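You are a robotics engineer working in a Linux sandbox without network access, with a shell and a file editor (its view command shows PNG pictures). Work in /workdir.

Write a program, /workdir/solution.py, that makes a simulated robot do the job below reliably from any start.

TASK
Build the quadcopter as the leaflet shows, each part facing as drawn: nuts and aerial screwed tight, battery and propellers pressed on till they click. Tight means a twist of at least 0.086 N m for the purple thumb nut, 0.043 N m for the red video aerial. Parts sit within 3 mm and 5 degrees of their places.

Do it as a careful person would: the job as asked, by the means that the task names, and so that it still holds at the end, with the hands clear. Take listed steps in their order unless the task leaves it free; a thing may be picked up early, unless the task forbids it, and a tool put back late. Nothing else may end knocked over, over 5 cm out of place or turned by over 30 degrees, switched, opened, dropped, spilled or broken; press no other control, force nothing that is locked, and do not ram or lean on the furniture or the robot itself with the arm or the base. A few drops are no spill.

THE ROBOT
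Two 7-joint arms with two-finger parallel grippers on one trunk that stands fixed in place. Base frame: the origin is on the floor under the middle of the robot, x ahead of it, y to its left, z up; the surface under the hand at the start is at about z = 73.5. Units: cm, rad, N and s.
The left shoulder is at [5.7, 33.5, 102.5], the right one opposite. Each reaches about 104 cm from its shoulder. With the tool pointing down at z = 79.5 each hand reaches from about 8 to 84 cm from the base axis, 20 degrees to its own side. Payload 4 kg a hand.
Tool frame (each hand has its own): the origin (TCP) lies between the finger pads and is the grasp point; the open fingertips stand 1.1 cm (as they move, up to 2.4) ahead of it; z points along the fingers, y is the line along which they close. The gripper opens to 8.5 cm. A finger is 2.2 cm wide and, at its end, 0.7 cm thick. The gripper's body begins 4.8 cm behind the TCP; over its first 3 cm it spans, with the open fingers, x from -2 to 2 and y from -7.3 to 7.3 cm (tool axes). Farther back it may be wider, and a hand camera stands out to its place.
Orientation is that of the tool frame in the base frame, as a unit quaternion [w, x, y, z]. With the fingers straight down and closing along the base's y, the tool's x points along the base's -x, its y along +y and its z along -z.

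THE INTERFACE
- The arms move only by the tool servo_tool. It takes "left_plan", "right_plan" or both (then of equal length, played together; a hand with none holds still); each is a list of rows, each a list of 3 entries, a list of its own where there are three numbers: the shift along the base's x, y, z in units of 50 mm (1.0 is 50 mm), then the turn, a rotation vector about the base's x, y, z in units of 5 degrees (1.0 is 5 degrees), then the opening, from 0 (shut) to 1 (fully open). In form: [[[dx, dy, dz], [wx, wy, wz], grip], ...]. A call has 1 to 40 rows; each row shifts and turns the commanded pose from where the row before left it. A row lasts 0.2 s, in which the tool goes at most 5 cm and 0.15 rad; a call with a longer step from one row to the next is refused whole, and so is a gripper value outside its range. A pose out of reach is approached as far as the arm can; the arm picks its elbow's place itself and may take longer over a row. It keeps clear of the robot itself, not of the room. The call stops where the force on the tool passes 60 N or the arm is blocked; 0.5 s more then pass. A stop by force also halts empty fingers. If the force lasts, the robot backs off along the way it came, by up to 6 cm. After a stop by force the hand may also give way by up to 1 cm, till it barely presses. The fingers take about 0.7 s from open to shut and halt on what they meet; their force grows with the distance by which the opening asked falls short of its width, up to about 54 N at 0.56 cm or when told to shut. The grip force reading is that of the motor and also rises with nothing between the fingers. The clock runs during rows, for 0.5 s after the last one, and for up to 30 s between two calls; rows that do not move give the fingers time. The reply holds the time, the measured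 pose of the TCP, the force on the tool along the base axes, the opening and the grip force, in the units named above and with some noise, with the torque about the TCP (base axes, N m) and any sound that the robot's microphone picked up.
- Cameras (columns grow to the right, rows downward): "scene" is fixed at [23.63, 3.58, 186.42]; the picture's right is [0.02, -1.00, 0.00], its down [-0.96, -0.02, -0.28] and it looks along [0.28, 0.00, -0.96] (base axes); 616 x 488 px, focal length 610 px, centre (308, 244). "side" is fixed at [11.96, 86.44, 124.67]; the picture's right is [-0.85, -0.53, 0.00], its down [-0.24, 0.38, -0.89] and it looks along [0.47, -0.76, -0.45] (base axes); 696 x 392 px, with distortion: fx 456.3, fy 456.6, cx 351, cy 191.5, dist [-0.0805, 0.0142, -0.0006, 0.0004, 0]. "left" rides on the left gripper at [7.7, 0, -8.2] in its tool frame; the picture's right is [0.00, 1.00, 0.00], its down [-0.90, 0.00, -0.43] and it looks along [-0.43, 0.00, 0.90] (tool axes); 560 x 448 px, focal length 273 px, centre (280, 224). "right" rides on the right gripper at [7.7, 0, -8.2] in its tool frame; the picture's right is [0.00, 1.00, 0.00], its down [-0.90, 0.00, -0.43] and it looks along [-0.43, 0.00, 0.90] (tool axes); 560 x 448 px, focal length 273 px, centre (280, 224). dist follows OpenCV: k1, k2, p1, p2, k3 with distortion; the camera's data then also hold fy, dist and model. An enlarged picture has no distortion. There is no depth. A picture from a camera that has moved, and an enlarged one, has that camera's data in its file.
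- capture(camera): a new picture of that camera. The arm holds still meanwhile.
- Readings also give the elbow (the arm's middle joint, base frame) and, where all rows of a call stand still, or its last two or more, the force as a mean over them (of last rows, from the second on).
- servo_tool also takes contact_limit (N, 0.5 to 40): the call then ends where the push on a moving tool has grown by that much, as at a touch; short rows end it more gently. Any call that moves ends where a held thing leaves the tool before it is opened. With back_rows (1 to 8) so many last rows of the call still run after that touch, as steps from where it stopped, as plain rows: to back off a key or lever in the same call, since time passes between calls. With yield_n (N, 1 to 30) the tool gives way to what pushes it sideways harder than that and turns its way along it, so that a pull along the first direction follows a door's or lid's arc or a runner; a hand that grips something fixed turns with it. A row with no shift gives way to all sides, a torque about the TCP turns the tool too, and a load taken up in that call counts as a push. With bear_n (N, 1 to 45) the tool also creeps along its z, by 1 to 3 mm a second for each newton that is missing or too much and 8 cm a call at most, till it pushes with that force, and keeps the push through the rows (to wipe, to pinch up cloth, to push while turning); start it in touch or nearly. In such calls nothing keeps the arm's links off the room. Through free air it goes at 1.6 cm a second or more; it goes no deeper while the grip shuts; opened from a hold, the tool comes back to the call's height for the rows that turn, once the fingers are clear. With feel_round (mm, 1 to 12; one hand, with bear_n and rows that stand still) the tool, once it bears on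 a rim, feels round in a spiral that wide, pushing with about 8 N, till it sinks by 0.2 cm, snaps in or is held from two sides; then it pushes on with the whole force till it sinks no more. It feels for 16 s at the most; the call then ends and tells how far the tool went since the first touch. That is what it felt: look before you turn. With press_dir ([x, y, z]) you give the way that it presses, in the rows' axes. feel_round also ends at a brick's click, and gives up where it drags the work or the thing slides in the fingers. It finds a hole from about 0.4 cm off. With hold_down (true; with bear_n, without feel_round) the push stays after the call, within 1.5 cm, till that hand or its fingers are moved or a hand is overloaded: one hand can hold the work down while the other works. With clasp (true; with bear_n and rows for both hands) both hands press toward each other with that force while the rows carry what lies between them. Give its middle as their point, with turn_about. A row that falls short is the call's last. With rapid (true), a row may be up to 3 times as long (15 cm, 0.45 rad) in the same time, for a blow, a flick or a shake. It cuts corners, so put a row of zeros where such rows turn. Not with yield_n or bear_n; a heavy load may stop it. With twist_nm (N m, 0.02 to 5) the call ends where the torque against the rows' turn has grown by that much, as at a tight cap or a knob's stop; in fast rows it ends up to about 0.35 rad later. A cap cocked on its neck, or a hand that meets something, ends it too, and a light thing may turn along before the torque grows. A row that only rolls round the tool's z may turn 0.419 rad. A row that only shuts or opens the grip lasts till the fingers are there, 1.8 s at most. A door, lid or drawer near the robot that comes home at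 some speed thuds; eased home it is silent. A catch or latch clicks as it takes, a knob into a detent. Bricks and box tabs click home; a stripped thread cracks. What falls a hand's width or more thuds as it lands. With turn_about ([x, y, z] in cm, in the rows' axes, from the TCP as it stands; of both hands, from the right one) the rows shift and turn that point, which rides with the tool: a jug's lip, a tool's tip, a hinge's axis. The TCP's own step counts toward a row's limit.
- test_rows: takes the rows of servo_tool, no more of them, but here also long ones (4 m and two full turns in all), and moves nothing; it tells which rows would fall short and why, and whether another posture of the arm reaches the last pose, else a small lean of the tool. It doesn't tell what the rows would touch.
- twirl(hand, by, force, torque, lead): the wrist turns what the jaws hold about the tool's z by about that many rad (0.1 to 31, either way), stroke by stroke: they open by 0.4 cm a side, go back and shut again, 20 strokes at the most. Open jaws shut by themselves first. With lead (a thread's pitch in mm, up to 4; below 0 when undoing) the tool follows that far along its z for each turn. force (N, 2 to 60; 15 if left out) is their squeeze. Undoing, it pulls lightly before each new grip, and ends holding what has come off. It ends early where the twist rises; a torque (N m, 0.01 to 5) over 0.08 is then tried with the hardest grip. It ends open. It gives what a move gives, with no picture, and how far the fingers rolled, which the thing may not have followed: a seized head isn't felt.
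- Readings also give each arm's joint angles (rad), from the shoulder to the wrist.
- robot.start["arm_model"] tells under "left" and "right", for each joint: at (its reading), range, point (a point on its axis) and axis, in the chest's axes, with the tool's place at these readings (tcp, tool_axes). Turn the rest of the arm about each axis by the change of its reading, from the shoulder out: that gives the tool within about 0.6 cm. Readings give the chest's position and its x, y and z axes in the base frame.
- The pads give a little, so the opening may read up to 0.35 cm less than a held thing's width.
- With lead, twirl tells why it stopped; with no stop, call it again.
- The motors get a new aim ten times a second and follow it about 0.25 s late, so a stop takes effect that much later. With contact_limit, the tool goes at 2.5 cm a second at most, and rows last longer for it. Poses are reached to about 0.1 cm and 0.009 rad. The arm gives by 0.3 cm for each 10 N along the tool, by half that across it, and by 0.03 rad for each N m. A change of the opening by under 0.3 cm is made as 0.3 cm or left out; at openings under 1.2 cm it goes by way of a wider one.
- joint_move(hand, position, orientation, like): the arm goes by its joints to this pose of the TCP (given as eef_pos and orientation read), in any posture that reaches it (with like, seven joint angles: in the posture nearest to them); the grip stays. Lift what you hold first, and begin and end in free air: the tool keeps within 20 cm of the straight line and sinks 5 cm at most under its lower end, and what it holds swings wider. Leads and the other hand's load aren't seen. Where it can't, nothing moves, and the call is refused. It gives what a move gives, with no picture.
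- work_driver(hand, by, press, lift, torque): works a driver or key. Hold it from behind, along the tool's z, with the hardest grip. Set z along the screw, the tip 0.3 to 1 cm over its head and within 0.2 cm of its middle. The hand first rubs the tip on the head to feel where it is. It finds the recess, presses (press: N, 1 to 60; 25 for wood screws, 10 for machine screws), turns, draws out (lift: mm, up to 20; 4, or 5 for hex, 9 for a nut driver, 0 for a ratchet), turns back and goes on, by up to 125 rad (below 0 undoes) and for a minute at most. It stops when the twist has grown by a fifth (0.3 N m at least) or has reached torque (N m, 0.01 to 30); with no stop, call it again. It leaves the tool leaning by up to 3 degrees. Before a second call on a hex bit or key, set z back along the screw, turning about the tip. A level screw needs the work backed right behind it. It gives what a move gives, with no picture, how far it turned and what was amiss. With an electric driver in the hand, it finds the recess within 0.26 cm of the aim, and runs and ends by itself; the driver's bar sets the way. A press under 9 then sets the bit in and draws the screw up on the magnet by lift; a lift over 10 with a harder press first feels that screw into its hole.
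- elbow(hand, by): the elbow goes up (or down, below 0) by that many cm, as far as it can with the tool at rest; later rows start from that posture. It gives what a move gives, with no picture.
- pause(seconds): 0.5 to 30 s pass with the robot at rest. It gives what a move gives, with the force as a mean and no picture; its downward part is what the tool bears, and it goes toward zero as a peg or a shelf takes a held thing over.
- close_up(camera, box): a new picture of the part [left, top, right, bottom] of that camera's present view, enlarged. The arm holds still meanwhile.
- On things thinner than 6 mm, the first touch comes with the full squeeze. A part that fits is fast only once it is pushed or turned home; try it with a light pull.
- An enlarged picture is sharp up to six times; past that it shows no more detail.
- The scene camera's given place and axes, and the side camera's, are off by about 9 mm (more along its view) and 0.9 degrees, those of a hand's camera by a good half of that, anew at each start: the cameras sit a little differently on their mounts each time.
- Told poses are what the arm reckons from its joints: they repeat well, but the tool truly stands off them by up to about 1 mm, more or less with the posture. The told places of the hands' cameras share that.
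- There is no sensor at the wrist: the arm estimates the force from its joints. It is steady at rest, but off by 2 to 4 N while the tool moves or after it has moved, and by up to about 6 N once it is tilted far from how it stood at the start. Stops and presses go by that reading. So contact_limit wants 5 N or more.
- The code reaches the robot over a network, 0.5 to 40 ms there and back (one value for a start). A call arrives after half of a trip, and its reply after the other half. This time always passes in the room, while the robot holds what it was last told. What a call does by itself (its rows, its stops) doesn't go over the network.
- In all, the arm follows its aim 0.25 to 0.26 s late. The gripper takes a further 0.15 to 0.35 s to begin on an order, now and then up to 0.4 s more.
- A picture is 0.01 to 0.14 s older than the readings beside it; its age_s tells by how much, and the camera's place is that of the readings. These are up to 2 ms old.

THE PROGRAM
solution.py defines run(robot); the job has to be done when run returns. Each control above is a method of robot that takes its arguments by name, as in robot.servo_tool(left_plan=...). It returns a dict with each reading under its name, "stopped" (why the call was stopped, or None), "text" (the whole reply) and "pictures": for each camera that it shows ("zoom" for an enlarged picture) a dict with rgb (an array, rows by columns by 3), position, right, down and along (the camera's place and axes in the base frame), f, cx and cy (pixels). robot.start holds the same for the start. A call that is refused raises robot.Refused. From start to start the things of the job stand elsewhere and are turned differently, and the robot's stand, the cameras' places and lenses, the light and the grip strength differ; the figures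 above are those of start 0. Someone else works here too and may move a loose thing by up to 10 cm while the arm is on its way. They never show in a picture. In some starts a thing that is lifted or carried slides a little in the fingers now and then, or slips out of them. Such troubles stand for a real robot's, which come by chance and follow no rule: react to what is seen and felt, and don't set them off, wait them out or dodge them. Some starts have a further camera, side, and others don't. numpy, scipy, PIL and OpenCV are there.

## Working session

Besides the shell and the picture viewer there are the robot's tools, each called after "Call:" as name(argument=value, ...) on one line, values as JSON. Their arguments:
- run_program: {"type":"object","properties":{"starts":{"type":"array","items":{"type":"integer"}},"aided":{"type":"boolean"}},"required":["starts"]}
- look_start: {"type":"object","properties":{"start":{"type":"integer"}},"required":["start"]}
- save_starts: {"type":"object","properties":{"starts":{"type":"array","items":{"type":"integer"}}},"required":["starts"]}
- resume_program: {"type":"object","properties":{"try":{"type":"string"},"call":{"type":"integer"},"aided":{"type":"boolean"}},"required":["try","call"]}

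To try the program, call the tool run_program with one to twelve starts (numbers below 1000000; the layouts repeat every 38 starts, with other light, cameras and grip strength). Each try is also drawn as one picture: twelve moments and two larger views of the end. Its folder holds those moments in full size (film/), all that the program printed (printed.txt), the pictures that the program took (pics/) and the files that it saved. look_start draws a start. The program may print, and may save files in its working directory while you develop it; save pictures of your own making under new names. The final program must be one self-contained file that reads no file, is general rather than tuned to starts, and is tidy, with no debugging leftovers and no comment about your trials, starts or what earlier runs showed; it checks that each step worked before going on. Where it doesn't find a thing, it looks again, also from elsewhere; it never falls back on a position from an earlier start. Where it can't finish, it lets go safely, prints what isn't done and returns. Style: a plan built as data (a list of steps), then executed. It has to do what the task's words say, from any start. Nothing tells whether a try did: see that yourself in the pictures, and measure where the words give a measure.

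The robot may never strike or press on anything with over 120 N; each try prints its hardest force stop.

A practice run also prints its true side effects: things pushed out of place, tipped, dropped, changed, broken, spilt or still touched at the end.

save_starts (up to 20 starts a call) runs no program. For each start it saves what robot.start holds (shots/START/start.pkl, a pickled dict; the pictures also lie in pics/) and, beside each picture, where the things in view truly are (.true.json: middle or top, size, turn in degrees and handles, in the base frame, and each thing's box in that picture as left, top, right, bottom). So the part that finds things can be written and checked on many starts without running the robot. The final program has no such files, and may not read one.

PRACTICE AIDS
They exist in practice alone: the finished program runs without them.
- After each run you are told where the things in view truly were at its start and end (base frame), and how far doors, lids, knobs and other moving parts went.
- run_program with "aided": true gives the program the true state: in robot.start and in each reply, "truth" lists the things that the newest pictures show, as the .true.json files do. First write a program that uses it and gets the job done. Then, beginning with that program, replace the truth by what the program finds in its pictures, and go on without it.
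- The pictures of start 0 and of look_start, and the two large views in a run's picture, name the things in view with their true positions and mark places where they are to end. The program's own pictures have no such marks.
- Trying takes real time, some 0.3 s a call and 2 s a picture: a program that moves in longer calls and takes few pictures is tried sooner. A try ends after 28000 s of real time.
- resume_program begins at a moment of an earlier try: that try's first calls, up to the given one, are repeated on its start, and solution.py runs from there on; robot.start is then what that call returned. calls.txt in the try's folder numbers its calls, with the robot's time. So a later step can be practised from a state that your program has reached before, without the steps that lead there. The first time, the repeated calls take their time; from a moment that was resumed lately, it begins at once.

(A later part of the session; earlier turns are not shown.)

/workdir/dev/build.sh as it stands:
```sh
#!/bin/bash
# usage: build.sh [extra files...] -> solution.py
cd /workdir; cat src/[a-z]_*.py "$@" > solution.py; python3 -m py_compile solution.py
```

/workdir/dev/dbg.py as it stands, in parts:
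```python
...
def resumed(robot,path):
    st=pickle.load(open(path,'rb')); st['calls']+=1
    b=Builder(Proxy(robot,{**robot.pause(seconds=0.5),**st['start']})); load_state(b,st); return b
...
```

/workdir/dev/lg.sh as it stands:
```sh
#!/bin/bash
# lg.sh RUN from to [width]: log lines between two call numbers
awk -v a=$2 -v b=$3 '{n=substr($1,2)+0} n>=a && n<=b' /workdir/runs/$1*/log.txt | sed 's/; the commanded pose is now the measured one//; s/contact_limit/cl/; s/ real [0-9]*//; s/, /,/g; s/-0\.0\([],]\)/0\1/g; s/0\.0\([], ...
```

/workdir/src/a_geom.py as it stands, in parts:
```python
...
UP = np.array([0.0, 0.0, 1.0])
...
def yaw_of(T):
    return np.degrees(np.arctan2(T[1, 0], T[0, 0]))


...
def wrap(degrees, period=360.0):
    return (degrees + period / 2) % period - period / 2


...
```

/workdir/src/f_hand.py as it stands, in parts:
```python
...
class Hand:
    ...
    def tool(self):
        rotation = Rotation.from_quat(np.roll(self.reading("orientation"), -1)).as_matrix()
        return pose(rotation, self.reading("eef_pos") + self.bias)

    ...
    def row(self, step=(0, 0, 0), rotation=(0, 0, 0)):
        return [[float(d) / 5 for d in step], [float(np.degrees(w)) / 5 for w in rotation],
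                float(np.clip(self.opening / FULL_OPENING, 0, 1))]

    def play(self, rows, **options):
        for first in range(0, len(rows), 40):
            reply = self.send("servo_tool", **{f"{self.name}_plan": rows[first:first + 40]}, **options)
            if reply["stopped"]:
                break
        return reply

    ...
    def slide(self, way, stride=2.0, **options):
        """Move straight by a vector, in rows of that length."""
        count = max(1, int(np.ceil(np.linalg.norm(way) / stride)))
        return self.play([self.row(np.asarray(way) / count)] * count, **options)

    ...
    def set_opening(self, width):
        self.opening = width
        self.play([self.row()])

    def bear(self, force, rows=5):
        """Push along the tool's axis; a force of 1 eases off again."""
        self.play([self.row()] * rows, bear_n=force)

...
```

```bash
cd /workdir; dev/lg.sh 022 262 302 160 | grep -v "measure_load\|measure_drone\|measure_host"; grep "seated\|STATE\|< lower" runs/022_start0/log.txt | grep -v "fit#\|> meas"
```

```text
[262] l 18  t417 p[53.26,50.17,79.98] e[0,0,0] w4.32 F[1.4,1.0,-0.8]
[262] > spot left aerial[47.9,46.8,74.3]
[263]   fit#263 spot aerial score 0.82 n491 d[0.09,0.1,0] rot[0,0,-0.1]
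[264] l 2  t418 p[52.36,49.53,78.34] e[-0.02,-0.06,0.01] w3.31 F[1.9,1.3,1.6]
[265] l 1 {'cl': 8} t420 p[51.14,48.87,76.34] e[-0.04,-0.02,0.06] w3.31 F[1.3,0,-1.5]
[266] l 1  t421 p[51.14,48.89,76.29] e[-0.04,0,0.01] w1.77 F[1.5,0.6,-1.1]
[267]   fit#267 measure_grasp aerial score 0.65 n403 d[0.09,0.03,-0.01] rot[0,0,0.3]
[267]   fit#267 measure_grasp aerial score 0.36 n407 d[-0.36,0.24,0] rot[0,0,-2.6]
[267]   fit#267 measure_grasp aerial score 0.28 n389 d[0.14,-0.11,0] rot[0,0,1.0]
[267]   fit#267 measure_grasp aerial score 0.35 n344 d[-0.17,0.3,0] rot[0,0,-2.1]
[267]   fit#267 measure_grasp aerial score 0.36 n242 d[0.1,-0.03,0] rot[0,0,-0.4]
[267]   fit#267 measure_grasp aerial score 0.35 n228 d[-0.16,0.31,0] rot[0,0,-1.8]
[267]   fit#267 measure_grasp aerial score 0.45 n184 d[-0.33,-0.05,0] rot[0,0,0.1]
[267]   fit#267 measure_grasp aerial score 0.61 n176 d[0.09,0.09,0] rot[0,0,2.4]
[267]   fit#267 measure_grasp aerial score 0.35 n259 d[0.43,-1.38,0] rot[0,0,12.7]
[268] l 1  t422 p[51.17,48.84,77.77] e[-0.05,-0.05,0] w1.77 F[0.7,1.6,-1.3]
[268] < take 1.0
[268] > set_down left 
[269] l 24  t428 p[48.9,44.48,82.17] e[-0.02,0,0.07] w1.77 F[1.0,0.8,-2.5]
[271] l 1  t428 p[48.85,44.49,81.63] e[-0.04,0.04,0.02] w1.77 F[0.7,-0.4,-1.7]
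[271] > lower left  
[272] l 1  t429 p[48.86,44.41,81.63] e[-0.06,0,0.02] w1.77 F[1.3,-0.6,-0.9]
[273] l 9 {'cl': 6} t431 p[48.89,44.41,80.93] e[0,0,0] w1.77 F[0.9,0.1,0.4] stopped in row 6 (left hand): the force on the tool changed by as much as was asked;
[273] < lower 0.056
[274] l 1  t432 p[48.9,44.41,80.92] e[0.01,0,-0.01] w2.53 F[-0.2,-0.4,0.3]
[275] l 3  t433 p[50.72,41.28,83.74] e[0.07,-0.02,0.07] w2.53 F[0.7,1.7,-1.1]
[275] > spot left aerial[48.0,46.0,77.1]
[276]   fit#276 spot aerial score 0.80 n490 d[0.01,-0.05,0] rot[0,0,0]
[276] > take aerial[48.0,46.0,77.1] left lean0 open3.3 cost0.12
[277] l 37  t442 p[47.91,45.85,85.39] e[-0.04,-0.12,-0.18] w4.32 F[2.1,-0.2,-3.8]
[277] > spot left aerial[48.0,46.0,77.1]
[278]   fit#278 spot aerial score 0.64 n466 d[-0.05,0.04,0] rot[0,0,1.1]
[279] l 2  t443 p[47.94,46.0,83.66] e[-0.06,-0.11,-0.16] w3.31 F[2.9,0.3,-0.4]
[280] l 1 {'cl': 8} t444 p[47.89,45.96,81.08] e[-0.14,-0.14,-0.22] w3.31 F[2.7,-0.6,-0.2]
[281] l 1  t446 p[47.89,45.97,81.11] e[-0.14,-0.13,-0.19] w1.77 F[2.5,-0.5,0.1]
[282]   fit#282 measure_grasp aerial score 0.61 n372 d[-0.06,0.03,0] rot[0,0,5.8]
[282]   fit#282 measure_grasp aerial score 0.60 n374 d[-0.07,0.03,0] rot[0,0,-1.2]
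[282]   fit#282 measure_grasp aerial score 0.60 n355 d[-0.06,0.03,0] rot[0,0,-3.8]
[282]   fit#282 measure_grasp aerial score 0.62 n430 d[-0.05,0.03,0] rot[0,0,8.6]
[282]   fit#282 measure_grasp aerial score 0.60 n373 d[-0.06,0.03,0] rot[0,0,-2.1]
[282]   fit#282 measure_grasp aerial score 0.59 n394 d[-0.06,0.03,0] rot[0,0,3.2]
[282]   fit#282 measure_grasp aerial score 0.59 n394 d[-0.06,0.03,0] rot[0,0,4.8]
[282]   fit#282 measure_grasp aerial score 0.59 n395 d[-0.06,0.03,0] rot[0,0,-1.2]
[282]   fit#282 measure_grasp aerial score 0.60 n355 d[-0.06,0.03,0] rot[0,0,-4.5]
[283] l 1  t447 p[47.96,45.99,82.66] e[-0.07,-0.12,-0.13] w1.77 F[0.6,-0.5,-0.2]
[283] < take 1.0
[284] l 20  t452 p[57.99,-6.87,87.15] e[-0.09,-0.26,-0.16] w1.77 F[1.7,-0.5,-2.0]
[284] > line_up left aerial 
[286] l 1  t453 p[58.14,-6.67,86.53] e[-0.03,-0.19,-0.15] w1.77 F[1.5,-0.2,-1.2]
[288] l 1  t454 p[58.1,-6.73,86.51] e[-0.01,-0.19,-0.16] w1.77 F[1.9,-0.2,-1.0]
[289] > lower left 
[290] l 1  t455 p[57.99,-6.82,86.48] e[-0.11,-0.25,-0.19] w1.77 F[0.3,-0.6,-1.1]
[291] l 11 {'cl': 8} t457 p[58.09,-6.82,85.67] e[0,0,0] w1.77 F[1.2,-1.4,0.1] stopped in row 9 (left hand): the force on the tool changed by as much as was aske
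[291] < lower 0.239
[291] > screw left aerial 
[292] l twirl {'hand': 'left','by': 13,'force': 15,'torque': 0.05,'lead': 0.7} t516 p[58.13,-6.69,85.69] e[0,0,0] w2.6 F[1.9,0.3,-0.3] fingers rolled: 13.003 st
[292] > measure_seated left aerial[58.1,-6.7,82.5] top plate[53.9,-1.7,78.0]  0.3
[293]   fit#293 measure_seated aerial score 0.80 n244 d[-0.03,-0.03,0.13] rot[0.1,-0.1,0.1]
[293] < seated aerial [-0.01,0.04,0.13] tilt 0.1 yaw 0.1
[294] l 1  t517 p[58.0,-6.72,85.65] e[0.01,0.04,0.09] w2.6 F[1.8,0.2,-1.1]
[295] l twirl {'hand': 'left','by': 13,'force': 15,'torque': 0.05,'lead': 0.7} t555 p[57.96,-6.78,85.6] e[0,0,0] w2.6 F[0.7,0.2,-0.4] fingers rolled: 5.498 stro
[295] > measure_seated left aerial[58.0,-6.8,81.6] top plate[53.9,-1.7,78.0]  0.3
[296]   fit#296 measure_seated aerial score 0.74 n377 d[0.04,-0.05,0.1] rot[0.3,0.2,0.4]
[296] < seated aerial [-0.07,-0.02,0.1] tilt 0.4 yaw 0.4
[297] l 1  t556 p[57.94,-6.77,85.59] e[-0.07,0.03,0.06] w2.6 F[0.7,0.1,-0.4]
[298] l 1  t558 p[58.0,-6.78,85.49] e[-0.01,0.02,-0.04] w1.77 F[0.8,0,0.3]
[299] l 5 {'bear_n': 15} t559 p[58.14,-6.96,85.37] e[0,0,0] w1.77 F[0.8,0.8,13.7]
[300] l 8 {'bear_n': 15} t562 p[58.14,-7.11,85.31] e[0,0,0] w1.77 F[-0.4,-0.9,14.7]
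[301] l 5 {'bear_n': 1} t563 p[58.09,-7.07,85.34] e[0,0,0] w1.77 F[2.4,-3.1,0]
[302] l 1  t564 p[57.95,-6.81,85.09] e[-0.14,0.26,-0.25] w2.53 F[2.7,0.3,-1.4]
[273] < lower 0.056
[291] < lower 0.239
[293] < seated aerial [-0.01, 0.04, 0.13] tilt 0.1 yaw 0.1
[296] < seated aerial [-0.07, -0.02, 0.1] tilt 0.4 yaw 0.4
[304] < seated aerial [-0.04, 0.01, -0.16] tilt 3.5 yaw 0.3
[304] STATE aerial
[316] < lower 0.062
[334] < lower 0.115
[339] < seated battery [-0.01, 0.0, -0.02] tilt 0.1 yaw -0.0
[339] STATE battery
[358] < lower 0.171
[364] < seated blue propeller [0.01, -0.0, 0.06] tilt 0.1 yaw 0.3
[364] STATE front left propeller
[382] < lower 0.159
[389] < seated yellow propeller [-0.0, -0.01, 0.06] tilt 0.2 yaw 0.7
[389] STATE front right propeller
[439] < lower 0.114
[446] < seated yellow propeller [0.01, -0.01, -0.02] tilt 0.1 yaw -0.4
[446] STATE rear left propeller
[461] < lower 0.154
[469] < seated blue propeller [-0.01, 0.01, 0.02] tilt 0.3 yaw -1.5
[469] STATE rear right propeller
[483] < lower 0.467
[530] < lower 1.211
[541] < lower 1.275
[549] < lower -0.832
```

```bash
cd /workdir; dev/lg.sh 022 468 486 200
```

```text
[468] r 3  t796 p[67.04,-5.2,85.97] e[-0.1,0.05,0.03] w2.12 F[0.8,0.1,1.4]
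[468] > inspect right rear right propeller blue propeller[67.0,-3.7,78.7] 
[468] > measure_seated right blue propeller[67.0,-3.7,78.7] white arm[63.9,-4.0,76.0] 
[469]   fit#469 measure_drone drone score 0.74 n342 d[0.03,-0.27,0] rot[0,0,1.1]
[469]   fit#469 measure_host white arm score 0.80 n733 d[-0.01,-0.02,0] rot[0,0,0.3]
[469]   fit#469 measure_seated blue propeller score 0.93 n978 d[-0.01,-0.01,0.02] rot[-0.1,0.2,-1.5]
[469] < seated blue propeller [-0.01,0.01,0.02] tilt 0.3 yaw -1.5
[469] STATE rear right propeller
[469] > mount front left nut
[469] > fetch front left nut
[469] > take thumb nut[46.0,20.9,74.4] left lean0 open3.0 cost0.09
[470] r 20  t808 p[38.01,-53.97,105.39] e[-0.09,0.08,-0.08] w2.12 F[0.2,-0.4,1.1]
[471] l 16  t813 p[45.99,20.85,81.56] e[-0.08,0.11,0.05] w4.07 F[1.0,0.6,0.3]
[471] > spot left thumb nut[46.0,20.9,74.4]
[472]   fit#472 spot thumb nut score 0.91 n452 d[0.08,0.13,0] rot[0,0,13.1]
[473] l 2  t814 p[46.08,21.07,79.45] e[-0.06,0.16,0.02] w3.08 F[2.1,0.3,0.5]
[474] l 1 {'cl': 8} t816 p[46.06,21.08,76.95] e[-0.07,0.22,-0.01] w3.08 F[1.2,-0.1,-0.4]
[475] l 1  t817 p[46.08,21.08,77.04] e[-0.05,0.22,0.08] w1.56 F[1.6,0.2,-0.2]
[476]   fit#476 measure_grasp thumb nut score 0.85 n448 d[-0.01,0,0] rot[0,0,-0.9]
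[477] l 1  t818 p[46.12,20.94,78.56] e[0,0.12,0.06] w1.56 F[2.1,-0.4,-1.2]
[477] < take 1.0
[478] l 11  t821 p[50.84,0.57,83.49] e[-0.03,0.22,0.1] w1.56 F[1.7,0,-1.2]
[478] > line_up left front left nut 
[479]   fit#479 measure_load thumb nut score 0.87 n134 d[0,0.01,-0.01] rot[0.2,-0.1,0]
[479]   fit#479 measure_drone drone score 0.75 n925 d[-0.06,0.18,0] rot[0,0,-0.3]
[480] l 1  t822 p[50.83,0.68,82.74] e[-0.02,0.22,0.03] w1.56 F[1.2,-0.8,-0.3]
[481]   fit#481 measure_load thumb nut score 0.89 n119 d[0,0,0] rot[0,-0.1,0]
[481]   fit#481 measure_drone drone score 0.74 n900 d[0,-0.01,0] rot[0,0,0]
[481] > lower left 
[482] l 1  t824 p[50.8,0.64,82.8] e[-0.04,0.19,0.1] w1.56 F[1.9,-0.6,-1.5]
[483] l 13 {'cl': 8} t826 p[50.8,0.69,81.69] e[0,0,0] w1.47 F[1.6,-0.7,-0.3] stopped in row 9 (left hand): the force on the tool changed by as much as was asked; the commanded pose now lies on the row
[483] < lower 0.467
[483] > screw left front left nut 
[484] l twirl {'hand': 'left','by': 13,'force': 15,'torque': 0.05,'lead': 0.7} t872 p[50.98,0.76,81.45] e[0,0,0] w0.0 F[2.0,0.4,0.9] fingers rolled: 3.718 strokes: 5 stopped: the grip shut on nothing
[484] > measure_seated left thumb nut[50.8,0.7,80] bottom plate[55.3,-0.8,76.4]  0.41
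[485]   fit#485 measure_drone drone score 0.05 n678 d[0.54,-0.19,0] rot[0,0,0.5]
[485]   fit#485 measure_drone drone score 0.09 n743 d[-0.07,-0.59,0] rot[0,0,-1.7]
[485]   fit#485 measure_drone drone score 0.05 n644 d[-0.4,-0.02,0] rot[0,0,-0.2]
[485]   fit#485 measure_drone drone score 0.14 n778 d[0.09,-0.27,0] rot[0,0,-0.7]
[485]   fit#485 measure_drone drone score 0.10 n732 d[0.43,0.46,0] rot[0,0,-0.1]
[485] TROUBLE the drone is not where it was
[485] > let_go left
[486] l 6  t874 p[50.89,0.81,91.47] e[-0.07,0.05,-0.03] w0.0 F[2.3,-0.1,-1.7]
[486] > let_go right
[486] > review
```

```bash
cd /workdir
cat > dev/x2.py <<'EOF'
def run(robot):
    b=resumed(robot,'/workdir/runs/013_start0/state_260.pkl')
    try:
        h,g=b.hands
        def nut():
            r=robot.capture(camera='left'); r=robot.capture(camera='scene') if not any('aerial' in t['name'] for t in r['truth']) else r
            t={t['name']:t for t in r.get('truth',[])}
            n,p=t['red video aerial'],t['drone top plate']
            return n['centre'][2],n['tilt'],p['yaw'],wrap(n['yaw']-p['yaw'])
        print(nut())
        h.set_opening(0); print(nut())
        h.bear(15)
        for k in range(14):
            rs=[h.play([h.row(rotation=(0,0,-0.027))],bear_n=15) for j in range(6)]
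            print(round(yaw_of(h.tool)),round(np.mean([r['left_wrist_torque'][2] for r in rs]),2),h.width,round(h.tool[2,3],2),nut(),[r['heard'] for r in rs if 'heard' in r])
        h.bear(1); h.set_opening(2.6); h.slide(5*UP)
    except Exception: traceback.print_exc(limit=-2)
EOF
dev/build.sh dev/dbg.py dev/x2.py
```

```text
(no output)
```

Call:
resume_program(try="022_start0", call=297, aided=true)

```text
start 0: the program ran to its end; ended at 630 s after 106 calls; force stops 0; side effects: none; picture: runs/023_start0/film.png
truly, at the start (base frame, cm): drone bottom plate middle [61.5, -3.2, 76.2], turned -95.0 degrees; blue motor driver board middle [43.8, 8.5, 74.1], turned 43.0 degrees; purple flight controller middle [44.7, -13.0, 74.1], turned 179.0 degrees; small drone camera middle [43.8, -5.0, 74.8], turned -30.0 degrees; drone top plate middle [52.3, 39.5, 74.1], turned -50.0 degrees; red motor arm middle [56.1, 9.8, 76.0], turned -51.0 degrees; red motor arm middle [67.6, 8.4, 76.0], turned -177.0 degrees; white motor arm middle [79.9, 35.4, 76.0], turned 51.0 degrees; white motor arm middle [59.0, 22.4, 76.0], turned -5.0 degrees; purple thumb nut middle [39.8, 34.3, 74.4], turned -135.0 degrees; purple thumb nut middle [49.4, 26.7, 74.4], turned -142.0 degrees; purple thumb nut middle [67.6, 52.0, 74.4], turned -59.0 degrees; purple thumb nut middle [46.1, 20.9, 74.4], turned -92.0 degrees; red video aerial middle [48.0, 46.7, 74.3], turned -57.0 degrees; grey flight battery middle [77.0, -5.1, 75.0], turned 29.0 degrees; yellow propeller middle [46.3, -26.8, 74.6], turned 5.0 degrees
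truly, at the end (base frame, cm): drone bottom plate middle [57.4, -0.1, 76.2], turned -171.0 degrees; small drone camera middle [56.3, 6.6, 75.7], turned -171.0 degrees; drone top plate middle [57.4, -0.2, 78.3], turned -171.0 degrees; red motor arm middle [62.6, 7.0, 76.0], turned 56.0 degrees; red motor arm middle [50.0, 5.0, 76.0], turned 146.0 degrees; white motor arm middle [64.7, -5.6, 76.0], turned -35.0 degrees; white motor arm middle [52.0, -7.6, 76.0], turned -127.0 degrees; purple thumb nut middle [39.8, 34.3, 74.4], turned -135.0 degrees; purple thumb nut middle [49.4, 26.7, 74.4], turned -142.0 degrees; purple thumb nut middle [67.6, 52.0, 74.4], turned -59.0 degrees; purple thumb nut middle [46.1, 20.9, 74.4], turned -92.0 degrees; red video aerial middle [58.4, -6.8, 81.5], turned -15.0 degrees; grey flight battery middle [77.0, -5.1, 75.0], turned 29.0 degrees; yellow propeller middle [46.3, -26.8, 74.6], turned 5.0 degrees; blue propeller middle [50.7, -41.8, 74.6], turned -14.0 degrees; blue propeller middle [61.1, -19.9, 74.6], turned 39.0 degrees
(81.5, 0, -142.0, 158.0)
(81.5, 0, -142.0, 158.0)
-65 0.34 1.77 85.59 (81.3, 4, -144.0, 157.0) []
-74 0.36 1.77 85.52 (81.3, 5, -151.0, 156.0) []
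-84 0.54 1.79 85.48 (81.3, 5, -155.0, 156.0) []
-93 0.34 1.84 85.41 (81.3, 6, -156.0, 156.0) []
-103 0.14 1.79 85.37 (81.3, 5, -156.0, 156.0) []
-111 0.36 1.84 85.36 (81.3, 5, -156.0, 156.0) []
-121 0.38 1.84 85.36 (81.3, 4, -156.0, 156.0) []
-130 0.3 1.84 85.34 (81.4, 4, -156.0, 156.0) []
-139 0.37 1.79 85.33 (81.4, 3, -157.0, 157.0) []
-149 0.37 1.84 85.32 (81.4, 3, -163.0, 156.0) []
-158 0.18 1.84 85.13 (81.4, 3, -163.0, 156.0) []
-168 0.13 1.79 85.05 (81.4, 3, -163.0, 156.0) []
-177 0.3 1.79 85.03 (81.4, 3, -164.0, 156.0) []
174 0.31 1.79 84.98 (81.4, 3, -171.0, 156.0) []
```

```bash
cd /workdir
dev/lg.sh 022 560 590 170 | grep -v "fit#"; grep WORLD runs/022_start0/log.txt | cut -c1-500;  dev/lg.sh 022 390 398 170 | grep -v "fit#"
```

```text
[562] l 10  t987 p[55.04,30.06,112.0] e[0.21,-0.05,-0.04] w8.51 F[1.2,-0.7,-0.4]
[565] l 11  t990 p[37.95,54.0,105.55] e[0.16,-0.05,0.01] w8.51 F[1.9,0,-0.9]
[566] r 27  t996 p[55.02,-55.98,111.99] e[-0.02,0.28,-0.01] w8.51 F[0,-0.3,1.3]
[569] r 10  t998 p[54.97,-29.98,111.99] e[-0.05,0.3,-0.02] w8.51 F[1.0,0,2.3]
[572] r 26  t1004 p[55.01,-5.07,111.93] e[-0.04,0.23,-0.09] w8.51 F[-0.4,-1.3,1.7]
[575] r 10  t1007 p[54.96,-30.06,112.12] e[-0.08,0.17,0.03] w8.51 F[-0.1,-0.4,0.6]
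[578] r 11  t1011 p[37.91,-53.98,105.52] e[-0.17,0.19,0.05] w8.51 F[0.7,-0.8,1.7]
[579] l 39  t1020 p[42.06,39.94,111.83] e[0.26,-0.13,-0.16] w8.51 F[1.5,-0.1,-1.5]
[582] l 10  t1023 p[41.98,12.02,111.98] e[0.25,-0.11,-0.18] w8.51 F[1.7,0.2,0]
[585] l 9  t1026 p[57.6,12.13,111.91] e[-6.15,0.01,-0.27] w8.51 F[1.1,-0.3,-0.6] left hand out of reach,approached as far as the arm can: row 7 (row 7: joint 6,7 at its e
[586] l 2  t1026 p[58.11,12.17,111.82] e[-12.04,0.18,-0.45] w8.51 F[0.3,-0.4,-0.6] left hand out of reach,approached as far as the arm can: row 1 (row 1: joint 6,7 at its
[586] TROUBLE the left hand fell short of its pose
[586] > let_go left
[586] > let_go right
[586] > review
[587] l 15  t1030 p[54.93,56.06,112.02] e[-12.11,0.24,-0.42] w8.51 F[2.9,0.3,-1.1]
[590] l 10  t1032 p[55.07,29.91,111.93] e[-12.04,0.15,-0.49] w8.51 F[1.2,0.8,-1.7]
[424] WORLD leaflet[91.8, -3.9, 3.7] bottom plate[55.5, -0.7, 114.9] yellow propeller[68.3, -34.2, 14.8] blue propeller[48.7, -40.2, 105.9] stand[71.1, 26.8, 0.2] thumb nut[49.4, 26.6, -0.8] thumb nut[39.7, 34.2, 0.3] thumb nut[67.7, 52.2, 3.8] thumb nut[46.0, 20.9, -4.1]
[511] WORLD leaflet[91.8, -3.9, 3.7] bottom plate[55.4, -0.4, 96.6] stand[71.1, 26.8, 0.2] thumb nut[49.4, 26.6, 0.2] thumb nut[39.7, 34.2, -5.2] thumb nut[67.7, 52.2, -0.3] thumb nut[51.2, -1.5, -6.2]
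[645] WORLD leaflet[91.8, -3.9, 3.7] bottom plate[56.5, -0.7, 91.1] stand[71.1, 26.8, 0.2] thumb nut[52.8, -1.3, -7.1] thumb nut[39.9, 34.4, 14.3] thumb nut[67.5, 52.1, 7.9] thumb nut[50.3, 26.4, -9.8]
[390] r 17  t684 p[77.58,-35.83,81.25] e[-0.03,-0.07,0.09] w3.91 F[-0.2,0.4,1.3]
[390] > spot right yellow propeller[80.5,-35.6,74.6]
[392] r 2  t685 p[78.18,-35.55,79.33] e[-0.01,-0.02,0.1] w2.92 F[0.8,-0.6,2.3]
[393] r 1 {'cl': 8} t687 p[78.68,-35.58,76.8] e[0,0.03,0.02] w2.92 F[-0.8,0.5,0.9]
[394] r 1  t688 p[78.67,-35.57,76.82] e[-0.01,0.04,0.04] w1.36 F[-0.5,0.3,1.1]
[396] r 1  t689 p[78.68,-35.56,78.41] e[-0.02,0.04,0.1] w1.36 F[1.3,-0.4,1.4]
[396] < take 1.0
[396] > set_down right 
[397] r 6  t691 p[66.14,-34.32,78.25] e[0,0,0] w0.0 F[-0.4,-0.3,2.7] stopped in row 6 (right hand): the held thing left the tool
[397] TROUBLE the yellow propeller slipped out of the fingers
[397] > let_go left
[397] > let_go right
[398] r 7  t693 p[66.13,-34.39,91.39] e[-0.01,-0.07,-0.11] w0.0 F[0.2,-0.5,0.5]
[398] > review
```

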